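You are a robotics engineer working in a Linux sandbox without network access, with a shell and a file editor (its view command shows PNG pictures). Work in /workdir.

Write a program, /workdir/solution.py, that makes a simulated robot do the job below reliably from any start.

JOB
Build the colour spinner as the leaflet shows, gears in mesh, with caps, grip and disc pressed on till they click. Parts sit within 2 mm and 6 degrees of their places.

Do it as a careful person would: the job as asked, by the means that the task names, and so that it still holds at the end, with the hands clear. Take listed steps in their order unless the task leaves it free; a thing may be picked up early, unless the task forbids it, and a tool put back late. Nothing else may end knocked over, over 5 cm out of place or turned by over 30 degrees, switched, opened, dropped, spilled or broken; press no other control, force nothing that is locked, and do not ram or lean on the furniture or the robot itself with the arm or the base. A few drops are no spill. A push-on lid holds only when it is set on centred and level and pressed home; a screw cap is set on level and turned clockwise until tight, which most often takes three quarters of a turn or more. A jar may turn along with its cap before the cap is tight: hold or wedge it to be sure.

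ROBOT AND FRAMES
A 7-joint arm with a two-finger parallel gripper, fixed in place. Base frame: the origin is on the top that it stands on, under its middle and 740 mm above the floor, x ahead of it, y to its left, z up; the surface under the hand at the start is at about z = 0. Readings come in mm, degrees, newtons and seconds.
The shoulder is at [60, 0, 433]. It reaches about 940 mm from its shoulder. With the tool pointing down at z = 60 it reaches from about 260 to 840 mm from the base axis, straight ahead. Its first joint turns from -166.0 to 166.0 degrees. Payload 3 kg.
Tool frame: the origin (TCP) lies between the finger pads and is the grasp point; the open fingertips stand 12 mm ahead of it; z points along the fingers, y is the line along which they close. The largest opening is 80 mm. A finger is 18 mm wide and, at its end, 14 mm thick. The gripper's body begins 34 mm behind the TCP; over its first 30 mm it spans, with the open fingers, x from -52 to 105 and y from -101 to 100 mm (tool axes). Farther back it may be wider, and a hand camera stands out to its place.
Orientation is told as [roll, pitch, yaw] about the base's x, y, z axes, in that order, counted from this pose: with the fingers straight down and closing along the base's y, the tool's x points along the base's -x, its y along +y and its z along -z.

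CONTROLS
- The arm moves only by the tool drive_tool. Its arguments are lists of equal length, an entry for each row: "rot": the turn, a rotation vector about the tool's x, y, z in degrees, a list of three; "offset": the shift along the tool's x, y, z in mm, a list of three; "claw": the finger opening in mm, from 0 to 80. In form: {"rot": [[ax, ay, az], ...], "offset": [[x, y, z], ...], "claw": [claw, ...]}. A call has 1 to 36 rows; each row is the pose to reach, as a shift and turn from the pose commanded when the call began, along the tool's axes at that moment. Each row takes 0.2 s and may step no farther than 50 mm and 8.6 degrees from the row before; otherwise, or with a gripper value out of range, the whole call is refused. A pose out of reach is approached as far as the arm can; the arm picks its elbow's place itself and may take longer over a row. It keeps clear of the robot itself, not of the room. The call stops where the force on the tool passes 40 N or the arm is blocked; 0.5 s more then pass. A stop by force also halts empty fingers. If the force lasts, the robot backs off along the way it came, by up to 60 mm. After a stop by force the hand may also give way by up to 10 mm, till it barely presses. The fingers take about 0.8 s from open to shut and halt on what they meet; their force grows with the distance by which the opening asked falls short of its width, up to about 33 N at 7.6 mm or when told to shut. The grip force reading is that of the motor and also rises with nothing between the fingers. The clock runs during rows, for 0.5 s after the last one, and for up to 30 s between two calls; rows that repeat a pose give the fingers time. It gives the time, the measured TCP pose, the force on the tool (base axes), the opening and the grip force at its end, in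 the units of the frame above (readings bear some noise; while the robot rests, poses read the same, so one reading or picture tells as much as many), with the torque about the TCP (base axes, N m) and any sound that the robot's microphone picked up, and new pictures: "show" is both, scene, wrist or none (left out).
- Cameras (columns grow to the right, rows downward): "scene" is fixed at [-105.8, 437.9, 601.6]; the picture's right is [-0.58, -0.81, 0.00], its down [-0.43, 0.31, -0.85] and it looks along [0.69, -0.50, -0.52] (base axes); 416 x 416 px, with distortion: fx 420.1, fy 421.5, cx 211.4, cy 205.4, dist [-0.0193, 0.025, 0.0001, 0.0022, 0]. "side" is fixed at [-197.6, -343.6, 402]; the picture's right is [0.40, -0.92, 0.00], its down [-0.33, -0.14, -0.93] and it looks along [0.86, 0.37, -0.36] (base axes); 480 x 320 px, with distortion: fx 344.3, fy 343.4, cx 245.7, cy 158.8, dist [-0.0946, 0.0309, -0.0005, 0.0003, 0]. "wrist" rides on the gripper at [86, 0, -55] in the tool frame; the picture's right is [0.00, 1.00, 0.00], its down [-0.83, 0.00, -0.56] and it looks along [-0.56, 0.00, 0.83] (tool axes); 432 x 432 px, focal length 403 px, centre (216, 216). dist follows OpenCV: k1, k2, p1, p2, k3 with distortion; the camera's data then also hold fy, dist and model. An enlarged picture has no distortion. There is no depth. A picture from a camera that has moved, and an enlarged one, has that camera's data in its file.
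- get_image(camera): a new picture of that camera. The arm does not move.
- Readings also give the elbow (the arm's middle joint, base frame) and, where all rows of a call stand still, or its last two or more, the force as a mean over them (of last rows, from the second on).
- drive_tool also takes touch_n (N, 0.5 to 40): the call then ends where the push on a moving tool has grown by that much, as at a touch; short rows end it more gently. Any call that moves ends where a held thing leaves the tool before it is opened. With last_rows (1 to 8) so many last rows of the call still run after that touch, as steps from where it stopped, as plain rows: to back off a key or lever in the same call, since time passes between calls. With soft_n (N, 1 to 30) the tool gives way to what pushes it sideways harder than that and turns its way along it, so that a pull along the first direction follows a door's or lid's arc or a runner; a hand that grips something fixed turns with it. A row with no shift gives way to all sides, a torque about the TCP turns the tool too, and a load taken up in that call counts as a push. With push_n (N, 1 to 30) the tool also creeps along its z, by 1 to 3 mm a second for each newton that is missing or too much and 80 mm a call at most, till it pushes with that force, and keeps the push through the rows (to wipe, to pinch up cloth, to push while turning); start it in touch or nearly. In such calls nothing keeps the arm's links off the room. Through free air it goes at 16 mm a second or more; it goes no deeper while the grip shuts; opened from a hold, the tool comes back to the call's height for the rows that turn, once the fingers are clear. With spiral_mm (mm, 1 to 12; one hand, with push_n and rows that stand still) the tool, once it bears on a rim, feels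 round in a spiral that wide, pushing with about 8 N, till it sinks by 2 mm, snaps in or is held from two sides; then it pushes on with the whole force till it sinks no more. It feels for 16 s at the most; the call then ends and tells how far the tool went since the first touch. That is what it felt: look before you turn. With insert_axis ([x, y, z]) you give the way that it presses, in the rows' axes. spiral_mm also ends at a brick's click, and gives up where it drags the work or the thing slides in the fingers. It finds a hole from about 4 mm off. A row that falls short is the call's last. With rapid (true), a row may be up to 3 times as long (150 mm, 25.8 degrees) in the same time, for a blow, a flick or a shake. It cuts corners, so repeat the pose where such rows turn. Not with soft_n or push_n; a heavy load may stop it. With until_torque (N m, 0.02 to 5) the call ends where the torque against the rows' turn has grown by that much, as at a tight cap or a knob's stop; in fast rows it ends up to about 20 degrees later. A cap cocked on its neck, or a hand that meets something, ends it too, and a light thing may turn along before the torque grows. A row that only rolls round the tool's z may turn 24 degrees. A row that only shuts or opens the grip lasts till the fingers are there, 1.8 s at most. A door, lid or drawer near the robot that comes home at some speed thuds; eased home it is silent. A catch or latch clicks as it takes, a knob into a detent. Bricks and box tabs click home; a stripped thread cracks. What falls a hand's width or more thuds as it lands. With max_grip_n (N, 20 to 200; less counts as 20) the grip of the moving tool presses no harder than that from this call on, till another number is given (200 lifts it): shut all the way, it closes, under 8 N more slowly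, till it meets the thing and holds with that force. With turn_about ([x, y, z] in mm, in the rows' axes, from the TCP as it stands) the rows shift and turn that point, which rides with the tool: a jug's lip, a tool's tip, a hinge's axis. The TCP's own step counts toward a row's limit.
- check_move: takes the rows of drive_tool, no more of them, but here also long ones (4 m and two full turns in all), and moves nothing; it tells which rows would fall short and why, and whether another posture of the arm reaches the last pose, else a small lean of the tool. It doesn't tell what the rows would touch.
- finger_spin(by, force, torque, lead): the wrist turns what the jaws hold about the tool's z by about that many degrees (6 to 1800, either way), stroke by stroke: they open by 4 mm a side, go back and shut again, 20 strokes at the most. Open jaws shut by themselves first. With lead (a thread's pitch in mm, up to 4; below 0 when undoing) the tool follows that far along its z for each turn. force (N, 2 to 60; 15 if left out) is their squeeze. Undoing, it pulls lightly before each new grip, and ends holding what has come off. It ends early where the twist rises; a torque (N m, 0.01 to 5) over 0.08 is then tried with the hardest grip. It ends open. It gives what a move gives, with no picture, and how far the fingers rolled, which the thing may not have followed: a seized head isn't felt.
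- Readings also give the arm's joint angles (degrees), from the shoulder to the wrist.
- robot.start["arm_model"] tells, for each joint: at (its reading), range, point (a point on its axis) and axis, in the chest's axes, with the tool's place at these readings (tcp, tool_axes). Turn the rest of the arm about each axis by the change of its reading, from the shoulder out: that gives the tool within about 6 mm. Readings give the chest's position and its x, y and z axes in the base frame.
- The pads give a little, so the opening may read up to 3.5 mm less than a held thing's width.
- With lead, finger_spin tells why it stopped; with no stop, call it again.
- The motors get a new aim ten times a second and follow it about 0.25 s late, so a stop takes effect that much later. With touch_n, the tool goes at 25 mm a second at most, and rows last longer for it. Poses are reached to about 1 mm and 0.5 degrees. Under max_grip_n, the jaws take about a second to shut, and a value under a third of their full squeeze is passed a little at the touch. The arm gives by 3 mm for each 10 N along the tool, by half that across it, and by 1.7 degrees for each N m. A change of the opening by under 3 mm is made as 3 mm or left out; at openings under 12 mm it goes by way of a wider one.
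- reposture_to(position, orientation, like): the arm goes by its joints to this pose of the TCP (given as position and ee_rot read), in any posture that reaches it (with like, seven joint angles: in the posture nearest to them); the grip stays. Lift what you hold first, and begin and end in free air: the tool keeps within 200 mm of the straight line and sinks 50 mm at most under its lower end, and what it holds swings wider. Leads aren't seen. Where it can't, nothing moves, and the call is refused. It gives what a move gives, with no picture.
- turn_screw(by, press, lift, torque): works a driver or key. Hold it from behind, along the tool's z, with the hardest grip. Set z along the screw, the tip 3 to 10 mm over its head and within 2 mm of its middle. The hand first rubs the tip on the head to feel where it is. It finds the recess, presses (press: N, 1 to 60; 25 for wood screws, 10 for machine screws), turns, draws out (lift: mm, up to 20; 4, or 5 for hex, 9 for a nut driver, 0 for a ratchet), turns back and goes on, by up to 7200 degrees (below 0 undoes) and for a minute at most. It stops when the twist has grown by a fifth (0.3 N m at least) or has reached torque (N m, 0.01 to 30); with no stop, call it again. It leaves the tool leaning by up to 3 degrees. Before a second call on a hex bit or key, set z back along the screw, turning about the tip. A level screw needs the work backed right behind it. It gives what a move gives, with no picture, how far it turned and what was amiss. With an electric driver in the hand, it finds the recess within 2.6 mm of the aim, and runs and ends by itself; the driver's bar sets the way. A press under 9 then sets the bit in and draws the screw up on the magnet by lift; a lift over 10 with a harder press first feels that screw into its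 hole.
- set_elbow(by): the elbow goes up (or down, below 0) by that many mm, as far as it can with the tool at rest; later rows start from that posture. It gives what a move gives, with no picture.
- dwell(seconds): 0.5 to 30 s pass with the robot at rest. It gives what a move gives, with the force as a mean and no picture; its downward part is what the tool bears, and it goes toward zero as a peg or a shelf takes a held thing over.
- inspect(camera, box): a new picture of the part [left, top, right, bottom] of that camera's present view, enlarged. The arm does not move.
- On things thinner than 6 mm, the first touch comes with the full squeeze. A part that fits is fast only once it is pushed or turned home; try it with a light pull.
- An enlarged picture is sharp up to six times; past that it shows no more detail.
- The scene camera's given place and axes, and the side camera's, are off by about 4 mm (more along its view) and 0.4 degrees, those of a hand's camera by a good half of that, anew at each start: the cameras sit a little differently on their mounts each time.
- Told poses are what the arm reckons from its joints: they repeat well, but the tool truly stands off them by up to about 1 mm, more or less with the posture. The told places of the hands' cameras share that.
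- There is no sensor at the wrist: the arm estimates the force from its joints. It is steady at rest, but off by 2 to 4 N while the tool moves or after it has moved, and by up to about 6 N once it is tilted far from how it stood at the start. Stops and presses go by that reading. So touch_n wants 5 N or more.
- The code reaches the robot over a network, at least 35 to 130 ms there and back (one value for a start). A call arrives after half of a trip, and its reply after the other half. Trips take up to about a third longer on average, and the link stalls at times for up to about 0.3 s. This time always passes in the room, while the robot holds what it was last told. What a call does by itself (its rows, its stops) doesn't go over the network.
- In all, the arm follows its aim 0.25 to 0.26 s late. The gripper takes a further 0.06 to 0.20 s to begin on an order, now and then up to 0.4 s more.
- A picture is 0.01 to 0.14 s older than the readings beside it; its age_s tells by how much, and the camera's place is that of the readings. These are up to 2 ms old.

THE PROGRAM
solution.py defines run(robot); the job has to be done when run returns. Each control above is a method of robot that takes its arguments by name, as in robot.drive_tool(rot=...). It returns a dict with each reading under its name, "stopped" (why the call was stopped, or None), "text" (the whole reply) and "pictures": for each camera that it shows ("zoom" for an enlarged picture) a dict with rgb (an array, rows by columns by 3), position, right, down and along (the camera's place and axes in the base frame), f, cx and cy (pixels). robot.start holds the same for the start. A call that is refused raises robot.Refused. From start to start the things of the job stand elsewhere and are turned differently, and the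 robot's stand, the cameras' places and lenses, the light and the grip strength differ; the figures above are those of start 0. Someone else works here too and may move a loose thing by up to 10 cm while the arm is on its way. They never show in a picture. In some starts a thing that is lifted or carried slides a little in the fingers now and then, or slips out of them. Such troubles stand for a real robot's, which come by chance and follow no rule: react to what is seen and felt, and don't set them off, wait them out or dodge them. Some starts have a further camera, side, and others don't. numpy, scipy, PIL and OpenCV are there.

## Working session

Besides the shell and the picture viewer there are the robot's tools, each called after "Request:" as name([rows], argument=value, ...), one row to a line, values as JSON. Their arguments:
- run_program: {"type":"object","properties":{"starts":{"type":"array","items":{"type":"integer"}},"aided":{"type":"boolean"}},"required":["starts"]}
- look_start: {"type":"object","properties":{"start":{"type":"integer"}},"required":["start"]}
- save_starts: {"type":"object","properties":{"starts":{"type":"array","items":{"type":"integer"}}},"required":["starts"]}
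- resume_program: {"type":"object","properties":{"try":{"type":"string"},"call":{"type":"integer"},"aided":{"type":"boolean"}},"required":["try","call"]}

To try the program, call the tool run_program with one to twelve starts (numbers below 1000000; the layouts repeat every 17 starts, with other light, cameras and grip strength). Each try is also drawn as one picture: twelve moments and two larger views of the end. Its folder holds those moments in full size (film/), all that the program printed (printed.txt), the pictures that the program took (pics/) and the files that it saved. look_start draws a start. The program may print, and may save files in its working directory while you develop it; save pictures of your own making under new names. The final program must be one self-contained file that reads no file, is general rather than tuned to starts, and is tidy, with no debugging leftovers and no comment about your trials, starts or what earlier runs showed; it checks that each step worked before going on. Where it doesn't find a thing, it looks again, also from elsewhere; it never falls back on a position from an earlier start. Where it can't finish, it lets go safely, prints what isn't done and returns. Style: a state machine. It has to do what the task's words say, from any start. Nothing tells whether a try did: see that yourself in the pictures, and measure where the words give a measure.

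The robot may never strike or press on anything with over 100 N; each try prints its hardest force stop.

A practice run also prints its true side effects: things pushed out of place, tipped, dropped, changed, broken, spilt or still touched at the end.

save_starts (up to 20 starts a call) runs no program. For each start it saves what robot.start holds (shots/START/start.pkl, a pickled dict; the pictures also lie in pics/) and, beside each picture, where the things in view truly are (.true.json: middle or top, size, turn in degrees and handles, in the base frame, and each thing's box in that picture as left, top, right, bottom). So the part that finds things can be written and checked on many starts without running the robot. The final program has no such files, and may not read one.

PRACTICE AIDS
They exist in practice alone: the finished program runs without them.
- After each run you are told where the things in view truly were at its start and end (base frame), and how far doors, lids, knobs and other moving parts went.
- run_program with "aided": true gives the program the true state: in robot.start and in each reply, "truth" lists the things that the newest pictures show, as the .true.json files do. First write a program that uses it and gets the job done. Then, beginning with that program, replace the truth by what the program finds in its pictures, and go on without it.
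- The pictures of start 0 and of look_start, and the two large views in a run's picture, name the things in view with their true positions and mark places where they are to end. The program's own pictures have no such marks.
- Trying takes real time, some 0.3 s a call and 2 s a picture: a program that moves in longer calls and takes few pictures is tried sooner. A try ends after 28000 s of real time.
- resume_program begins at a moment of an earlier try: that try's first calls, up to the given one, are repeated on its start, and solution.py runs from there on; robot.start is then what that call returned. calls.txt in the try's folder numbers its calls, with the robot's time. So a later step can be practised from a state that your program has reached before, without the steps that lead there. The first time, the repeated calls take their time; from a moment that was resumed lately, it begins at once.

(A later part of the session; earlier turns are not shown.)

```bash
cd /workdir && cat src/h_eye.py src/f_spot.py src/b_robot.py
```

```text
# ---------------------------------------------------------------- looking

class Eye:
    """Takes pictures with the wrist camera and finds the parts in them."""

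    def __init__(self, arm, bench):
        self.arm, self.bench, self.camera = arm, bench, Camera()
        self.whole = View(arm.robot.start['pictures']['wrist'], self.camera)
        self.mistakes = []

    def view_in(self, reply, name):
        view = View(reply['pictures'][name], self.camera)
        self.arm.compare(view.told)
        return view

    def picture(self):
        self.whole = self.view_in(self.arm.robot.get_image(camera='wrist'), 'wrist')
        return self.whole

    def zoom(self, target, radius):
        """An enlarged picture of what lies within a radius of a point."""
        local = apply(inverse(self.arm.at @ CAMERA_MOUNT @ self.camera.seat), target)
        f, size, depth = self.whole.f, self.whole.size, max(local[2], 1)
        half = int(np.clip(f * radius / depth, size.min() / 12, size.min() / 2 - 1))
        column, row = np.clip(size / 2 + f * local[:2] / depth, half, size - half).astype(int).tolist()
        box = [column - half, row - half, column + half, row + half]
        return self.view_in(self.arm.robot.inspect(camera='wrist', box=box), 'zoom')

    def fingers(self):
        inner = self.arm.opening / 2
        boxes = (((-9, inner + 1, -8), (9, inner + 14, TIP)), ((-11, inner + 8, -34), (11, inner + 27, -6)))
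        return [Solid.box(spun(self.arm.at, side), *box) for side in (0, 180) for box in boxes]

    def blockers(self, without=None):
        bench = self.bench
        slabs = [Solid.box(frame, low + 0.7, high - 0.7)
                 for frame, (low, high) in ((bench.board, BOARD), (bench.plate, PLATE))]
        return self.fingers() + bench.tall_solids() + slabs + bench.axles() + bench.parts(without)

    def fit_loose(self, kind, spot, slack, known=None):
        view = self.zoom(spot, kind.shape.size + slack + 2)
        return fit_loose(view, kind, spot, self.bench, slack, self.blockers(known), known)

    def scan(self, fallen=False):
        """Notes the missing parts that are in view, each after a close look. Returns the whole picture.

        A part that has fallen may also lie on the plate, on a gear or on the disc.
        """
        bench, view = self.bench, self.picture()
        blockers = self.fingers() + bench.tall_solids()
        if not fallen:
            blockers.append(Solid.box(bench.plate, PLATE[0] - 3, PLATE[1] + (3, 3, 8)))
        spots = spot_parts(view, bench, bench.missing(SURE_FIT), blockers, fallen)
        tries = Counter()
        for _, kind, place in sorted(spots, key=lambda spot: (KINDS.index(spot[1]), -spot[0])):
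            foot = view.ground(view.project(place), place[2] / 2)
            under = [thing.kind for thing in bench.things if view.hidden([foot], thing.solids())[0]]
            known = any(other is kind or not (fallen and other.shape.flat) for other in under)
            mistaken = any(other is kind and gap(place, spot) < 12 for other, spot in self.mistakes)
            whole = view.shows(view.project(place), kind.shape.size * view.scale(place))
            wanted = kind in bench.missing(SURE_FIT) and tries[kind, bool(under)] < kind.count + 2
            if wanted and whole and not known and not mistaken:
                tries[kind, bool(under)] += 1
                fit = self.fit_loose(kind, place, 6 + 0.35 * kind.shape.height)
                if (fit.quality > SURE_FIT if under else fit.credible) and fit.weakest > WEAK_SIDE:
                    bench.note(Thing(kind, fit.frame, fit.quality))
        return view

    def locate(self, thing):
        """Measures anew the pose of a part near its last place; tells whether it is there."""
        if thing.perched:
            fit = self.fit_upright(thing, 4)
        else:
            fit = self.fit_loose(thing.kind, thing.middle, 8, thing)
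        if fit.credible:
            thing.frame, thing.quality = fit.frame, fit.quality
        return fit.credible

    def fit_upright(self, thing, rise):
        """Fits a part on its axle, where it may sit up to rise mm higher than thought."""
        shape = thing.kind.shape
        view = self.zoom(thing.middle + Z * rise / 2, shape.size + rise / 2 + 5)
        fitter = Fitter(view, thing.kind, thing.middle, 1, self.fingers() + self.bench.parts(thing))
        guesses = [shifted(thing.frame, Z * height) for height in np.arange(-3, rise + 1, 1.5)]
        return fitter.fit(guesses, (0.3, 0.3, 3, 1, 1, 1), slide=False)

    def fit_level(self, thing, slack):
        """Fits a part whose height is known, and which may stand up to slack mm aside."""
        view = self.zoom(thing.middle, thing.kind.shape.size + slack + 5)
        fitter = Fitter(view, thing.kind, thing.middle, slack, self.fingers() + self.bench.parts(thing))
        return fitter.fit([thing.frame], (2, 2, 0.1, 0.3, 0.3, 0.1))

    def fit_held(self, thing, held):
        """The pose of the held part in the hand, or None if the picture does not show it."""
        shape = thing.kind.shape
        middle = apply(self.arm.at @ held, shape.middle)
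        view = self.zoom(middle, shape.size + 8)
        tool = view.told @ inverse(CAMERA_MOUNT)
        frame, across = tool @ held, tool[:3, 1]
        fitter = Fitter(view, thing.kind, middle, 1, self.fingers())
        pivot = apply(tool, 3 * Z)
        slid = [shifted(frame, way * length) for way in (frame[:3, 2], Z) for length in np.arange(-9, 4, 1.5)]
        turned = [pose(pivot, turn(across * pitch)) @ shifted(guess, -pivot)
                  for pitch in (-6, 6, -12, 12, -20, 20) for guess in slid]
        fits = [(odds, fitter.fit(guesses, (1, 0.3, 3, 1, 6, 1), tool[:3, :3], slide=False, any_spin=False))
                for odds, guesses in ((1.0, [frame]), (0.95, slid), (0.88, turned))]
        _, fit = max(fits, key=lambda pair: pair[0] * pair[1].merit)
        return inverse(tool) @ fit.frame if fit.quality > GOOD_FIT else None

    def sight(self, step):
        """Measures the axle's tip, or the part whose pin takes the step's part; tells whether it is near its place."""
        bench, (x, top) = self.bench, AXLES[step.axle]
        if step.mate and step.clicks:
            target = bench.fitted(step.mate)
        else:
            target = Thing(AXLE_TIP, bench.plate @ pose((x, 0, top - AXLE_TIP.shape.height)))
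        fit = self.fit_level(target, 3)
        if fit.quality < GOOD_FIT or gap(fit.frame[:3, 3], target.frame[:3, 3]) > 2.5:
            return False
        bench.move_plate(shifted(bench.plate, (fit.frame - target.frame)[:3, 3] * (1, 1, 0)))
        target.frame = spun(target.frame, heading((inverse(target.frame) @ fit.frame)[:, 0]))
        return True

    def track_plate(self):
        """Measures the plate anew by its marks; tells whether they are near their last places."""
        bench = self.bench
        view, plate = self.zoom(apply(bench.plate, (-12, -15, PLATE_TOP)), 88), bench.plate
        for slack in (10, 3):
            marks = see_marks(view, plate, slack, self.blockers())
            if len(marks) < 3:
                return False
            plate, misfit = adjust([(view, marks)], plate)
        if misfit < 0.5:
            bench.move_plate(plate)
        return misfit < 0.5


# ---------------------------------------------------------------- spotting things from above

def spot_parts(view, bench, kinds, blockers, fallen):
    """Places where a patch stands out like one of the kinds of parts, as (contrast, kind, place).

    A disc that has fallen may show its white underside.
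    """
    spacing, border = 1.5, 40
    points = grid(bench.board, (-500, -260), (500, 300), spacing, BOARD_TOP)
    pixels = view.project(points)
    rgb, grey = sample(view.rgb, pixels), board_grey(view, bench.board)[1]
    on_plate = np.any([(np.abs(apply(inverse(bench.plate), view.ground(pixels, z))[..., :2]) < PLATE[1][:2] + 4).all(-1)
                       for z in (BOARD_TOP, PLATE_TOP)], axis=0)
    inner = (slice(border, -border),) * 2
    looks = [(kind, kind.colour) for kind in kinds] + [(COLOUR_DISC, 'white')] * (fallen and COLOUR_DISC in kinds)
    spots = []
    for kind, colour in looks:
        shape = kind.shape
        core = 0.7 * shape.radius if shape.flat else min(0.6 * shape.radius, 6)
        if colour == 'rainbow':
            hues = hues_of(rgb)
            contrast = (patch_mean(np.linalg.norm(hues, axis=-1), core / spacing)
                        - np.linalg.norm(patch_mean(hues, core / spacing), axis=-1) - 0.1)
        else:
            shade = np.float32(PLATE_DARKNESS) * (on_plate & (kind is BLACK_GRIP))
            middle = patch_mean(likeness(rgb, colour, grey) - shade, core / spacing)
            offsets = np.round(ring((shape.size + core + 3) / spacing, 0, 12)[:, :2]).astype(int)
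            round_about = np.sort([np.roll(middle, offset, (0, 1)) for offset in offsets], 0)
            contrast = np.minimum(middle - round_about[-4], middle + 0.25)
        contrast = blurred(contrast * view.shows(pixels, 3), 1.5)
        peaks = contrast == cv2.dilate(contrast, np.ones((int(2 * shape.size / spacing),) * 2))
        for row, column in np.argwhere((peaks & (contrast > 0.2))[inner]) + border:
            place = view.ground(pixels[row, column], bench.support(points[row, column]) + 0.6 * shape.height)
            if not view.hidden([place, view.ground(pixels[row, column], place[2] / 2)], blockers).any():
                spots.append((float(contrast[row, column]), kind, place))
    return spots


def patch_mean(image, radius):
    patch = cv2.getStructuringElement(cv2.MORPH_ELLIPSE, (2 * round(radius) + 1,) * 2).astype(np.float32)
    return cv2.filter2D(image, -1, patch / patch.sum())


def find_leaflet(view, plate):
    """The frame of the leaflet's lower edge, with y away from the plate, and how much of that edge was seen."""
    spacing, half = 2.0, int(LEAFLET_WIDTH / 4)
    paper = np.clip(4 * likeness(view.rgb, 'white', board_grey(view, plate)[1]), -1, 1)
    template = np.zeros((10, 2 * half + 21), np.float32)
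    template[:5, 10:-10], template[6:9, 10:-10], template[6:9, :9], template[6:9, -9:] = -1 / 5, 1 / 3, -1 / 3, -1 / 3
    best = (0.0, None)
    for yaw in np.arange(-30, 30.1, 1.0):
        frame = plate @ pose((0, 180, 0), turn(Z * yaw))
        points = grid(frame, (-500, -120), (500, 120), spacing, 0)
        scores = cv2.matchTemplate(sample(paper, view.project(points), 0), template, cv2.TM_CCORR)
        _, score, _, (column, row) = cv2.minMaxLoc(scores / (4 * half))
        if score > best[0]:
            best = (score, pose(points[row + 5, column + half + 10], frame[:3, :3]))
    return best


# ---------------------------------------------------------------- the robot

TIP = 12.0
OPEN = 80.0
ROW_SHIFT, ROW_TURN = 42.0, 7.5
JOINT_ROOM = np.array([10, 10, 10, 7, 50, 8, 14])
CAMERA_MOUNT = pose((85.6, 0.0, -54.65), np.array([[0, 1, 0], [-0.8271, 0, -0.5621], [-0.5621, 0, 0.8271]]).T)
CAMERA_SLANT = 34.2
STAND = [Solid.box(np.eye(4), (-300, -131, 70), (150, 217, 102)),
         Solid.rod(np.eye(4), 105, 0, 100, 40),
         Solid.rod(np.eye(4), 85, 100, 500, 60)]


@lru_cache(maxsize=None)
def finger_balls(opening):
    pad = box_skin((-9, 0, -6), (9, 14, TIP), 2.3)
    pad[:, 2] = np.minimum(pad[:, 2], TIP + 7 - np.abs(pad[:, 0]))
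    finger = np.vstack([as_balls(pad, 0), as_balls(box_skin((-10, 10, -34), (10, 26, -10), 4), 1)])
    finger[:, 1] += opening / 2
    return np.vstack([finger, finger * (1, -1, 1, 1)])


@lru_cache(maxsize=None)
def body_balls():
    """The gripper's body with the box on its back, the camera on its stalk and the flange."""
    body = box_skin((-19, -102, -108), (19, 104, -34), 9)
    body[:, 0] *= 1 + (-34 - body[:, 2]) / 150
    camera = apply(CAMERA_MOUNT, box_skin((-13, -14, -27), (13, 14, -3), 7))
    return np.vstack([as_balls(np.vstack([body, camera, box_skin((-52, -13, -84), (-29, 13, -47), 7)]), 3),
                      as_balls(np.linspace((30, 0, -95), (85, 0, -73), 7), 9),
                      [[0, 0, -140, 52], [0, -55, -135, 40]]])


@lru_cache(maxsize=None)
def hand_balls(opening):
    return np.vstack([finger_balls(opening), body_balls()])


class Kinematics:
    """The arm's joint chain, to tell beforehand whether a pose lies well within reach."""

    def __init__(self, start):
        model, chest = start['arm_model'], np.array(start['chest position'])
        self.at = np.array(model['at'])
        self.low, self.high = np.array(model['range']).T
        self.points, self.axes = np.array(model['point']) + chest, np.array([unit(a) for a in model['axis']])
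        self.tool = pose(np.array(model['tcp']) + chest, np.array(model['tool_axes']).T)
        self.shoulder = self.points[0]

    def chain(self, joints):
        frame, points, axes = np.eye(4), [], []
        for point, axis, change in zip(self.points, self.axes, joints - self.at):
            points.append(apply(frame, point))
            axes.append(frame[:3, :3] @ axis)
            rotation = turn(axis * change)
            frame = frame @ pose(point - rotation @ point, rotation)
        return frame @ self.tool, np.array(points), np.array(axes)

    def azimuth(self, position):
        return heading(position - self.shoulder)

    def easiest_yaw(self, frame):
        return self.azimuth(frame[:3, 3]) - (self.low[6] + self.high[6]) / 2

    def unwound(self, frame):
        """The tool's lean and its yaw, the latter on the turn that the last joint can follow."""
        lean, yaw = lean_and_yaw(frame[:3, :3])
        middle = self.easiest_yaw(frame)
        return lean, middle + wrap(yaw - middle)

    def solve(self, frame, near=None):
        """Joint angles for a pose, or None: near the given ones, or else the plain posture, clear of all stops."""
        azimuth = self.azimuth(frame[:3, 3])
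        if near is None:
            joints, room = np.array([azimuth, 30, 0, 125, 0, 30, azimuth - self.unwound(frame)[1]]), JOINT_ROOM
        else:
            joints, room = np.array(near), 0
        weights = np.array([1, 1, 0.25, 1, 0.7, 1, 1])
        for _ in range(30):
            tool, points, axes = self.chain(joints)
            error = np.r_[frame[:3, 3] - tool[:3, 3], 4 * turn_vector(frame[:3, :3] @ tool[:3, :3].T)]
            if np.abs(error).max() < 1:
                plain = abs(joints[2]) < 45 and gap(points[5], self.shoulder) > 160
                return joints if plain or near is not None else None
            jacobian = np.vstack([np.radians(np.cross(axes, tool[:3, 3] - points)).T, 4 * axes.T]) * weights
            step = weights * (jacobian.T @ np.linalg.solve(jacobian @ jacobian.T + 0.02 * np.eye(6), error))
            joints = np.clip(joints + step * min(1, 25 / np.abs(step).max()), self.low + room, self.high - room)
        return None

    def sweep(self, corners):
        """The postures and poses, a row apart, that the arm passes as its joints go evenly through some postures."""
        postures = np.vstack([np.linspace(a, b, int(np.abs(b - a).max()) + 2) for a, b in zip(corners, corners[1:])])
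        poses, rows = [self.chain(joints)[0] for joints in postures], [0]
        for index, frame in enumerate(poses):
            if distance_between(poses[rows[-1]], frame) > ROW_SHIFT or turn_between(poses[rows[-1]], frame) > ROW_TURN:
                rows.append(index - 1)
        rows = rows[1:] + [len(poses) - 1]
        return postures[rows], [poses[index] for index in rows]

    def arm_balls(self, joints):
        """The wrist and the forearm."""
        tool, points, axes = self.chain(joints)
        wrist = points[5]
        return np.vstack([as_balls(np.linspace(wrist, apply(tool, (0, 0, -215)), 3), 62),
                          as_balls(np.linspace(wrist, wrist - 300 * axes[4], 6), 70),
                          as_balls(wrist + np.outer((-60, 60), axes[5]), 55)])


class Arm:
    """Moves the tool to poses of the base frame."""

    def __init__(self, robot):
        self.robot = robot
        self.kinematics = Kinematics(robot.start)
        self.claw = OPEN
        self.aim, self.clicks = None, 0
        self.offset, self.comparisons = np.zeros(3), 0
        self.take(robot.start, None)
        self.home_azimuth = heading(self.at[:3, 3])

    def take(self, reply, aim):
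        """Takes in a reply, and keeps the estimate of the commanded pose close to the readings."""
        self.reply = reply
        axes = Rotation.from_euler('xyz', reply['ee_rot'], degrees=True).as_matrix() @ DOWN
        self.at = pose(reply['position'] + self.offset, axes)
        self.joints, self.opening, self.stopped = reply['joint angles'], reply['opening'], reply['stopped']
        sounds = [line for line in reply['text'].splitlines() if line.startswith('heard')]
        self.clicks += any('snap' in sound or 'click' in sound for sound in sounds)
        self.arrived = aim is not None and not self.stopped and self.is_near(aim, 2.5, 1.3)
        if self.arrived:
            error = turn_vector(self.at[:3, :3] @ aim[:3, :3].T)
            self.aim = pose(aim[:3, 3] + 0.25 * (self.at - aim)[:3, 3], turn(0.25 * error) @ aim[:3, :3])
        else:
            self.aim = self.at
        return self.arrived

    def compare(self, camera):
        """Learns by how much the readings stand off the places told for the wrist camera."""
        self.comparisons += 1
        change = (camera @ inverse(CAMERA_MOUNT) - self.at)[:3, 3] / self.comparisons
        self.offset, self.at, self.aim = self.offset + change, shifted(self.at, change), shifted(self.aim, change)

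    def make_up(self, share):
        """Lets the next move make up for a share of the last one's level error."""
        self.aim = shifted(self.aim, share * (self.at - self.aim)[:3, 3] * (1, 1, 0))

    def is_near(self, frame, distance, angle):
        return distance_between(self.at, frame) < distance and turn_between(self.at, frame) < angle

    def rows(self, poses):
        steps, turns = [inverse(self.aim) @ frame for frame in poses], [np.zeros(3)]
        for step in steps:
            vector = turn_vector(step[:3, :3])
            long_way = vector * (1 - 360 / max(np.linalg.norm(vector), 1e-9))
            turns.append(min(vector, long_way, key=lambda way: np.linalg.norm(way - turns[-1])))
        return dict(rot=[vector.tolist() for vector in turns[1:]],
                    offset=[step[:3, 3].tolist() for step in steps], claw=[float(self.claw)] * len(steps))

    def follow(self, poses, **options):
        for first in range(0, len(poses), 23):
            batch = poses[first:first + 23]
            if not self.take(self.robot.drive_tool(**self.rows(batch), **options), batch[-1]):
                break
        return self.arrived

    def line(self, start, goal, step=ROW_SHIFT):
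        shift, twist = (goal - start)[:3, 3], turn_vector(goal[:3, :3] @ start[:3, :3].T)
        count = int(np.ceil(max(np.linalg.norm(shift) / step, np.linalg.norm(twist) / ROW_TURN, 1e-6)))
        return [pose(start[:3, 3] + shift * share, turn(twist * share) @ start[:3, :3])
                for share in np.arange(1, count + 1) / count]

    def arc(self, start, goal):
        """Poses from start to goal that keep round the shoulder and turn the way that the wrist can."""
        shoulder = self.kinematics.shoulder

        def values(frame):
            lean, yaw = self.kinematics.unwound(frame)
            return np.r_[gap(frame[:3, 3], shoulder), self.kinematics.azimuth(frame[:3, 3]), frame[2, 3], yaw, lean]

        first, last = values(start), values(goal)
        change = last - first
        length = np.linalg.norm([change[0], np.radians(change[1]) * max(first[0], last[0]), change[2]])
        count = int(np.ceil(max(length / ROW_SHIFT, (abs(change[3]) + np.linalg.norm(change[4:])) / ROW_TURN, 1e-6)))
        return [pose(shoulder * (1, 1, 0) + turn(Z * v[1]) @ (v[0], 0, v[2]), turn(v[4:]) @ tool_axes(v[3]))
                for v in np.linspace(first, last, count + 1)[1:]]

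    def move(self, *goals, step=ROW_SHIFT, **options):
        """Goes in straight lines through the goals."""
        poses = []
        for goal in goals:
            poses += self.line(poses[-1] if poses else self.aim, goal, step)
        return self.follow(poses, **options)

    def can_follow(self, poses):
        poses = poses[::-1][::int(np.ceil(len(poses) / 36))][::-1]
        return 'would fall short' not in self.robot.check_move(**self.rows(poses))['text']

    def set_claw(self, opening):
        self.claw = opening
        return self.follow([self.aim] * 2)

    def press(self, force, **options):
        """Pushes straight down with a force."""
        down = (-self.aim[2, :3]).tolist()
        self.take(self.robot.drive_tool(**self.rows([self.aim] * 10), push_n=force, insert_axis=down, **options), None)

    def ease(self):
        """Takes most of a downward push off, by the way that the arm has given."""
        self.move(shifted(self.aim, Z * 0.3 * max(self.reply['contact_force'][2], 0)), step=5)

    def raise_elbow(self):
        """Keeps the elbow from wandering off to the side."""
        if abs(self.joints[2]) > 20:
            self.take(self.robot.set_elbow(by=150), self.aim)

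    def rest(self, seconds=0.5):
        return self.take(self.robot.dwell(seconds=seconds), self.aim)
```

```bash
cd /workdir && cat src/a_core.py src/c_kit.py
```

```text
"""Builds the colour spinner: finds the kit with the wrist camera and fits its parts in the leaflet's order.

Lengths are in mm and angles in degrees. A pose is a 4 x 4 matrix. A part's frame has its origin in
the middle of its foot and z along its bore. The plate's frame lies on the table under the plate's
middle, with x from axle A to axle D.
"""
from collections import Counter
from copy import copy
from dataclasses import dataclass, replace
from enum import Enum, auto
from functools import lru_cache
from itertools import product

import cv2
import numpy as np
from scipy.optimize import least_squares
from scipy.spatial.transform import Rotation

X, Y, Z = np.eye(3)
DOWN = np.diag([-1.0, 1.0, -1.0])


# ---------------------------------------------------------------- geometry

def unit(v):
    return np.asarray(v, float) / np.linalg.norm(v)


def wrap(angle, period=360.0):
    return (angle + period / 2) % period - period / 2


def turn(vector):
    """The rotation matrix of a rotation vector."""
    return cv2.Rodrigues(np.radians(np.asarray(vector, float)))[0]


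def turn_vector(matrix):
    return Rotation.from_matrix(matrix).as_rotvec(degrees=True)


def swing(a, b):
    """The rotation vector of the shortest turn that takes direction a to direction b."""
    normal = np.cross(a, b)
    size = np.linalg.norm(normal)
    return (normal / size if size > 1e-9 else X) * np.degrees(np.arctan2(size, np.dot(a, b)))


def turn_between(a, b):
    """The angle by which two poses are turned against each other."""
    return float(np.degrees(np.arccos(np.clip((np.trace(a[:3, :3].T @ b[:3, :3]) - 1) / 2, -1, 1))))


def distance_between(a, b):
    return float(np.linalg.norm(a[:3, 3] - b[:3, 3]))


def heading(v):
    return float(np.degrees(np.arctan2(v[1], v[0])))


def pose(position=(0, 0, 0), axes=np.eye(3)):
    result = np.eye(4)
    result[:3, :3], result[:3, 3] = axes, position
    return result


def inverse(frame):
    return pose(-frame[:3, :3].T @ frame[:3, 3], frame[:3, :3].T)


def apply(frame, points):
    return np.asarray(points, float) @ frame[:3, :3].T + frame[:3, 3]


def shifted(frame, step):
    return pose(frame[:3, 3] + step, frame[:3, :3])


def gap(a, b):
    """The level distance between two points."""
    return float(np.hypot(a[0] - b[0], a[1] - b[1]))


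def tool_axes(yaw, pitch=0.0):
    """Fingers down, turned by yaw; a positive pitch raises the camera's side of the hand."""
    return turn(Z * yaw) @ turn(Y * pitch) @ DOWN


def lean_and_yaw(axes):
    lean = swing(-Z, axes[:, 2])
    return lean, heading(-(turn(-lean) @ axes)[:, 0])


def ring(radius, z, count=48, x=0.0):
    angles = np.arange(count) * 2 * np.pi / count
    return np.stack([x + radius * np.cos(angles), radius * np.sin(angles), np.full(count, float(z))], 1)


def box_skin(low, high, spacing):
    """Points on the faces of a box."""
    ticks = [np.linspace(a, b, int(np.ceil((b - a) / spacing)) + 1) for a, b in zip(low, high)]
    points = np.stack(np.meshgrid(*ticks), -1).reshape(-1, 3)
    return points[(np.isclose(points, low) | np.isclose(points, high)).any(1)]


class Solid:
    """A box or an upright cylinder about a pose, for distance checks."""

    def __init__(self, frame, half, round_=False):
        self.frame, self.half, self.round = frame, np.asarray(half, float), round_
        self.middle = frame[:3, 3]
        self.reach = float(np.linalg.norm(self.half))
        self.top = self.middle[2] + float(np.abs(frame[2, :3]) @ self.half)

    @staticmethod
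    def box(frame, low, high):
        low, high = np.asarray(low, float), np.asarray(high, float)
        return Solid(frame @ pose((low + high) / 2), (high - low) / 2)

    @staticmethod
    def rod(frame, radius, bottom, top, x=0.0, y=0.0):
        return Solid(frame @ pose((x, y, (bottom + top) / 2)), (radius, radius, (top - bottom) / 2), True)

    def distance(self, points):
        local = np.abs((points - self.middle) @ self.frame[:3, :3])
        if self.round:
            over = np.stack([np.hypot(local[..., 0], local[..., 1]), local[..., 2]], -1) - self.half[1:]
        else:
            over = local - self.half
        return np.linalg.norm(np.maximum(over, 0), axis=-1) + np.minimum(over.max(-1), 0)


def clearance(balls, solids, limit=30.0):
    """The least distance between balls (rows of x, y, z, radius) and solids, up to a limit."""
    middle = balls[:, :3].mean(0)
    spread = float((np.linalg.norm(balls[:, :3] - middle, axis=1) + balls[:, 3]).max())
    for solid in solids:
        if solid.distance(middle) - spread < limit:
            limit = min(limit, float((solid.distance(balls[:, :3]) - balls[:, 3]).min()))
    return limit


def as_balls(points, radius):
    return np.column_stack([points, np.full(len(points), float(radius))])


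def moved_balls(frame, balls):
    return np.column_stack([apply(frame, balls[:, :3]), balls[:, 3]])


# ---------------------------------------------------------------- the kit, in the plate's frame

TABLE = (np.array([-900.0, -900.0, -50.0]), np.array([900.0, 900.0, 0.0]))
# Room at the table's back edge and at its far end, where walls may stand.
WALLS = [((-900.0, 540.0, 0.0), (900.0, 900.0, 1200.0)), ((-900.0, -900.0, 0.0), (-560.0, 900.0, 1200.0))]
BOARD = (np.array([-330.0, -140.0, 0.0]), np.array([330.0, 60.0, 12.0]))
# Parts are not pushed beyond these bounds, which keep them off the table's edges.
SAFE_GROUND = (np.array([-320.0, -170.0]), np.array([320.0, 130.0]))
PLATE = (np.array([-85.0, -38.0, 12.0]), np.array([85.0, 38.0, 22.0]))
BOARD_TOP, PLATE_TOP = BOARD[1][2], PLATE[1][2]
AXLES = {'A': (-51.68, 61.6), 'B': (-17.23, 59.0), 'C': (17.23, 69.0), 'D': (51.68, 79.0)}
PEGS = [(-260, 10), (-160, 10), (160, 10), (260, 10), (-235, -95), (-180, -95), (-110, -95), (195, -95)]
# The white bar and the letters A to D on the plate: middle, half size and area.
MARKS = [((-78.9, 0.0), (4.0, 20.5), 328.0), ((-51.85, -32.35), (4.5, 4.5), 45.0), ((-17.55, -32.05), (4.5, 4.5), 52.0),
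         ((16.6, -32.05), (4.5, 4.5), 33.0), ((51.35, -32.05), (4.5, 4.5), 44.0)]
PLATE_DARKNESS = 0.55
CRANK_RADIUS = 17.3
LEAFLET_WIDTH, LEAFLET_LENGTH, LEAFLET_LEAN = 420.0, 300.0, 27.0


@dataclass(frozen=True)
class Tier:
    """A round section of a part. Teeth are their count, tip radius and phase; a taper is its width and length."""
    bottom: float
    top: float
    radius: float
    teeth: tuple = None
    taper: tuple = (0.25, 0.25)
    x: float = 0.0

    @property
    def outer(self):
        return self.teeth[1] if self.teeth else self.radius


@dataclass
class Piece:
    """A convex piece of a part. Its level orders the drawing; a flat piece faces up (1) or down (-1)."""
    corners: np.ndarray
    level: float
    facing: int = 0
    hole: bool = False


class Shape:
    """A part's form: convex pieces for drawing its outline, and rods and balls for distance checks.

    The pads may hold it between the two heights of held_at. On its side, it has the tilt and middle height of lies.
    """

    def __init__(self, tiers, held_at, through=False, rings=(), bore=3.2, lies=None):
        self.tiers, self.held_at = tiers, held_at
        self.height = max(tier.top for tier in tiers)
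        self.radius = max(tier.outer for tier in tiers)
        self.lies, self.flat = lies or (90, self.radius), self.radius > self.height
        self.middle = Z * self.height / 2
        self.size = float(np.hypot(self.radius, self.height / 2))
        self.weight_height = np.average([(tier.bottom + tier.top) / 2 for tier in tiers],
                                        weights=[(tier.top - tier.bottom) * tier.radius ** 2 for tier in tiers])
        self.reversible = through and len(tiers) == 1
        self.cranked = any(tier.x for tier in tiers)
        counts = [tier.teeth[0] for tier in tiers if tier.teeth]
        self.pitch = 360 / max(counts) if counts else None
        self.period = 360 if self.cranked or not counts else 360 / np.gcd.reduce(counts)
        face = max(tier.top for tier in tiers if not tier.x)
        self.pieces = [piece for tier in tiers for piece in self.pieces_of(tier)]
        self.pieces += [Piece(ring(radius, face), face + 1 / radius, 1) for radius in rings]
        self.pieces.append(Piece(ring(bore, 0.8), -1, -1, True))
        if through:
            self.pieces.append(Piece(ring(bore, face - 1), face + 1, 1, True))
        self.balls = as_balls(np.vstack([ring(tier.outer, z, 24, tier.x) for tier in tiers
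                                         for z in np.linspace(tier.bottom, tier.top, 3)]), 0)

    @staticmethod
    def pieces_of(tier):
        level = (tier.bottom + tier.top) / 2
        face = ring(tier.radius - tier.taper[0], tier.top, x=tier.x)
        foot = ring(tier.radius - 0.25, tier.bottom, x=tier.x)
        wall = [ring(tier.radius, z, x=tier.x) for z in (tier.bottom + 0.25, tier.top - tier.taper[1])]
        pieces = [Piece(np.vstack([face, foot] + wall), level),
                  Piece(face, level + 0.05, 1), Piece(foot, level - 0.05, -1)]
        if tier.teeth:
            count, tip, phase = tier.teeth
            tooth = [(radius, side * width, z) for radius, width in ((tier.radius, 1.3), (tip, 0.3))
                     for side in (-1, 1) for z in (tier.bottom + width, tier.top - width)]
            tooth = np.array(tooth + [(tier.radius, 0, tier.bottom), (tier.radius, 0, tier.top)])
            pieces += [Piece(tooth @ turn(Z * (phase + 360 * n / count)).T, level) for n in range(count)]
        return pieces

    @property
    def grasp_point(self):
        return Z * max(self.held_at[1] - 7, np.mean(self.held_at))

    def held_tier(self):
        return next(tier for tier in self.tiers if tier.top >= self.held_at[1])

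    def as_taken(self, frame):
        """The shape with the hold that suits the pose in which it rests: a toppled gear is taken by its wheel."""
        shape = copy(self)
        if self.flat and frame[2, 2] < 0.3:
            shape.held_at = (2, self.tiers[0].top)
        return shape

    def solids(self, frame):
        return [Solid.rod(frame, tier.outer, tier.bottom, tier.top, tier.x) for tier in self.tiers]


def spacer(length):
    return Shape([Tier(0, length, 7.95)], (max(2, length - 11), length), True, (4.0,))


SHARP = (0.0, 0.0)
WHEEL = Tier(0, 8.1, 21.05, (24, 25.7, 7.5), SHARP)
SMALL_TEETH = (10, 11.7, 0.0)
PINION = Shape([Tier(0, 7.8, 15.1), Tier(7.8, 19.2, 7.4, SMALL_TEETH, SHARP), Tier(19.2, 43.3, 7.2),
                Tier(43.3, 51, 4.8, taper=(0.6, 0.6))], (24, 43), lies=(102, 11))
DOUBLE_GEAR = Shape([WHEEL, Tier(8.1, 19.1, 7.4, SMALL_TEETH, SHARP)], (10, 19), True, (4.1,))
CRANK_GEAR = Shape([WHEEL, Tier(8.1, 19.3, 9), Tier(8.1, 9.6, 4.25, x=CRANK_RADIUS),
                    Tier(9.6, 25.1, 2.95, taper=(0.9, 0.9), x=CRANK_RADIUS)], (10, 19), True, (4.1,))
CAP = Shape([Tier(0, 12.6, 6.9, taper=(0.3, 1.1))], (2, 12))
GRIP = Shape([Tier(0, 22.7, 7.25, taper=(1.0, 2.8))], (2, 20))
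DISC = Shape([Tier(0, 10.9, 26.1)], (2, 10.9), rings=(23.9, 4.1), bore=5.3)


@dataclass(frozen=True)
class Kind:
    """A kind of part. Its colour is a hue and a least saturation of log(red / green), log(blue / green), or a word."""
    name: str
    shape: Shape
    colour: object
    count: int = 1


WHITE_PINION = Kind('tall pinion', PINION, 'white')
SHORT_SPACER = Kind('short spacer', spacer(10), (221, 0.55))
MEDIUM_SPACER = Kind('medium spacer', spacer(20), (-52, 0.7))
LONG_SPACER = Kind('long spacer', spacer(30), (57, 0.35))
BLUE_GEAR = Kind('blue gear', DOUBLE_GEAR, (130, 0.3))
YELLOW_GEAR = Kind('yellow gear', DOUBLE_GEAR, (-80, 0.75))
RED_GEAR = Kind('crank gear', CRANK_GEAR, (-7, 0.35))
GOLD_CAP = Kind('axle cap', CAP, (-80, 0.65), 3)
BLACK_GRIP = Kind('crank grip', GRIP, 'black')
COLOUR_DISC = Kind('colour disc', DISC, 'rainbow')
AXLE_TIP = Kind('axle tip', Shape([Tier(0, 0.9, 3.0, taper=(0.9, 0.9))], (0, 0.9)), 'white')
KINDS = [COLOUR_DISC, BLUE_GEAR, YELLOW_GEAR, RED_GEAR, WHITE_PINION, LONG_SPACER, SHORT_SPACER, MEDIUM_SPACER,
         BLACK_GRIP, GOLD_CAP]


@dataclass(frozen=True)
class Step:
    """A step of the leaflet: the part, its axle, the height of its foot, and the part that it meshes or joins with."""
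    kind: Kind
    axle: str
    height: float
    mate: Kind = None
    clicks: bool = False

    @property
    def meshes(self):
        return bool(self.mate) and not self.clicks

    def __str__(self):
        return f'{self.kind.name} on ' + (f'the {self.mate.name}' if self.mate and self.clicks else f'axle {self.axle}')


STEPS = [Step(WHITE_PINION, 'A', 22),
         Step(SHORT_SPACER, 'B', 22), Step(BLUE_GEAR, 'B', 32, WHITE_PINION),
         Step(MEDIUM_SPACER, 'C', 22), Step(YELLOW_GEAR, 'C', 42, BLUE_GEAR),
         Step(LONG_SPACER, 'D', 22), Step(RED_GEAR, 'D', 52, YELLOW_GEAR),
         Step(GOLD_CAP, 'B', 52, clicks=True),
         Step(GOLD_CAP, 'C', 61.7, clicks=True),
         Step(GOLD_CAP, 'D', 71.7, clicks=True),
         Step(BLACK_GRIP, 'D', 63.2, RED_GEAR, clicks=True),
         Step(COLOUR_DISC, 'A', 66, WHITE_PINION, clicks=True)]
```

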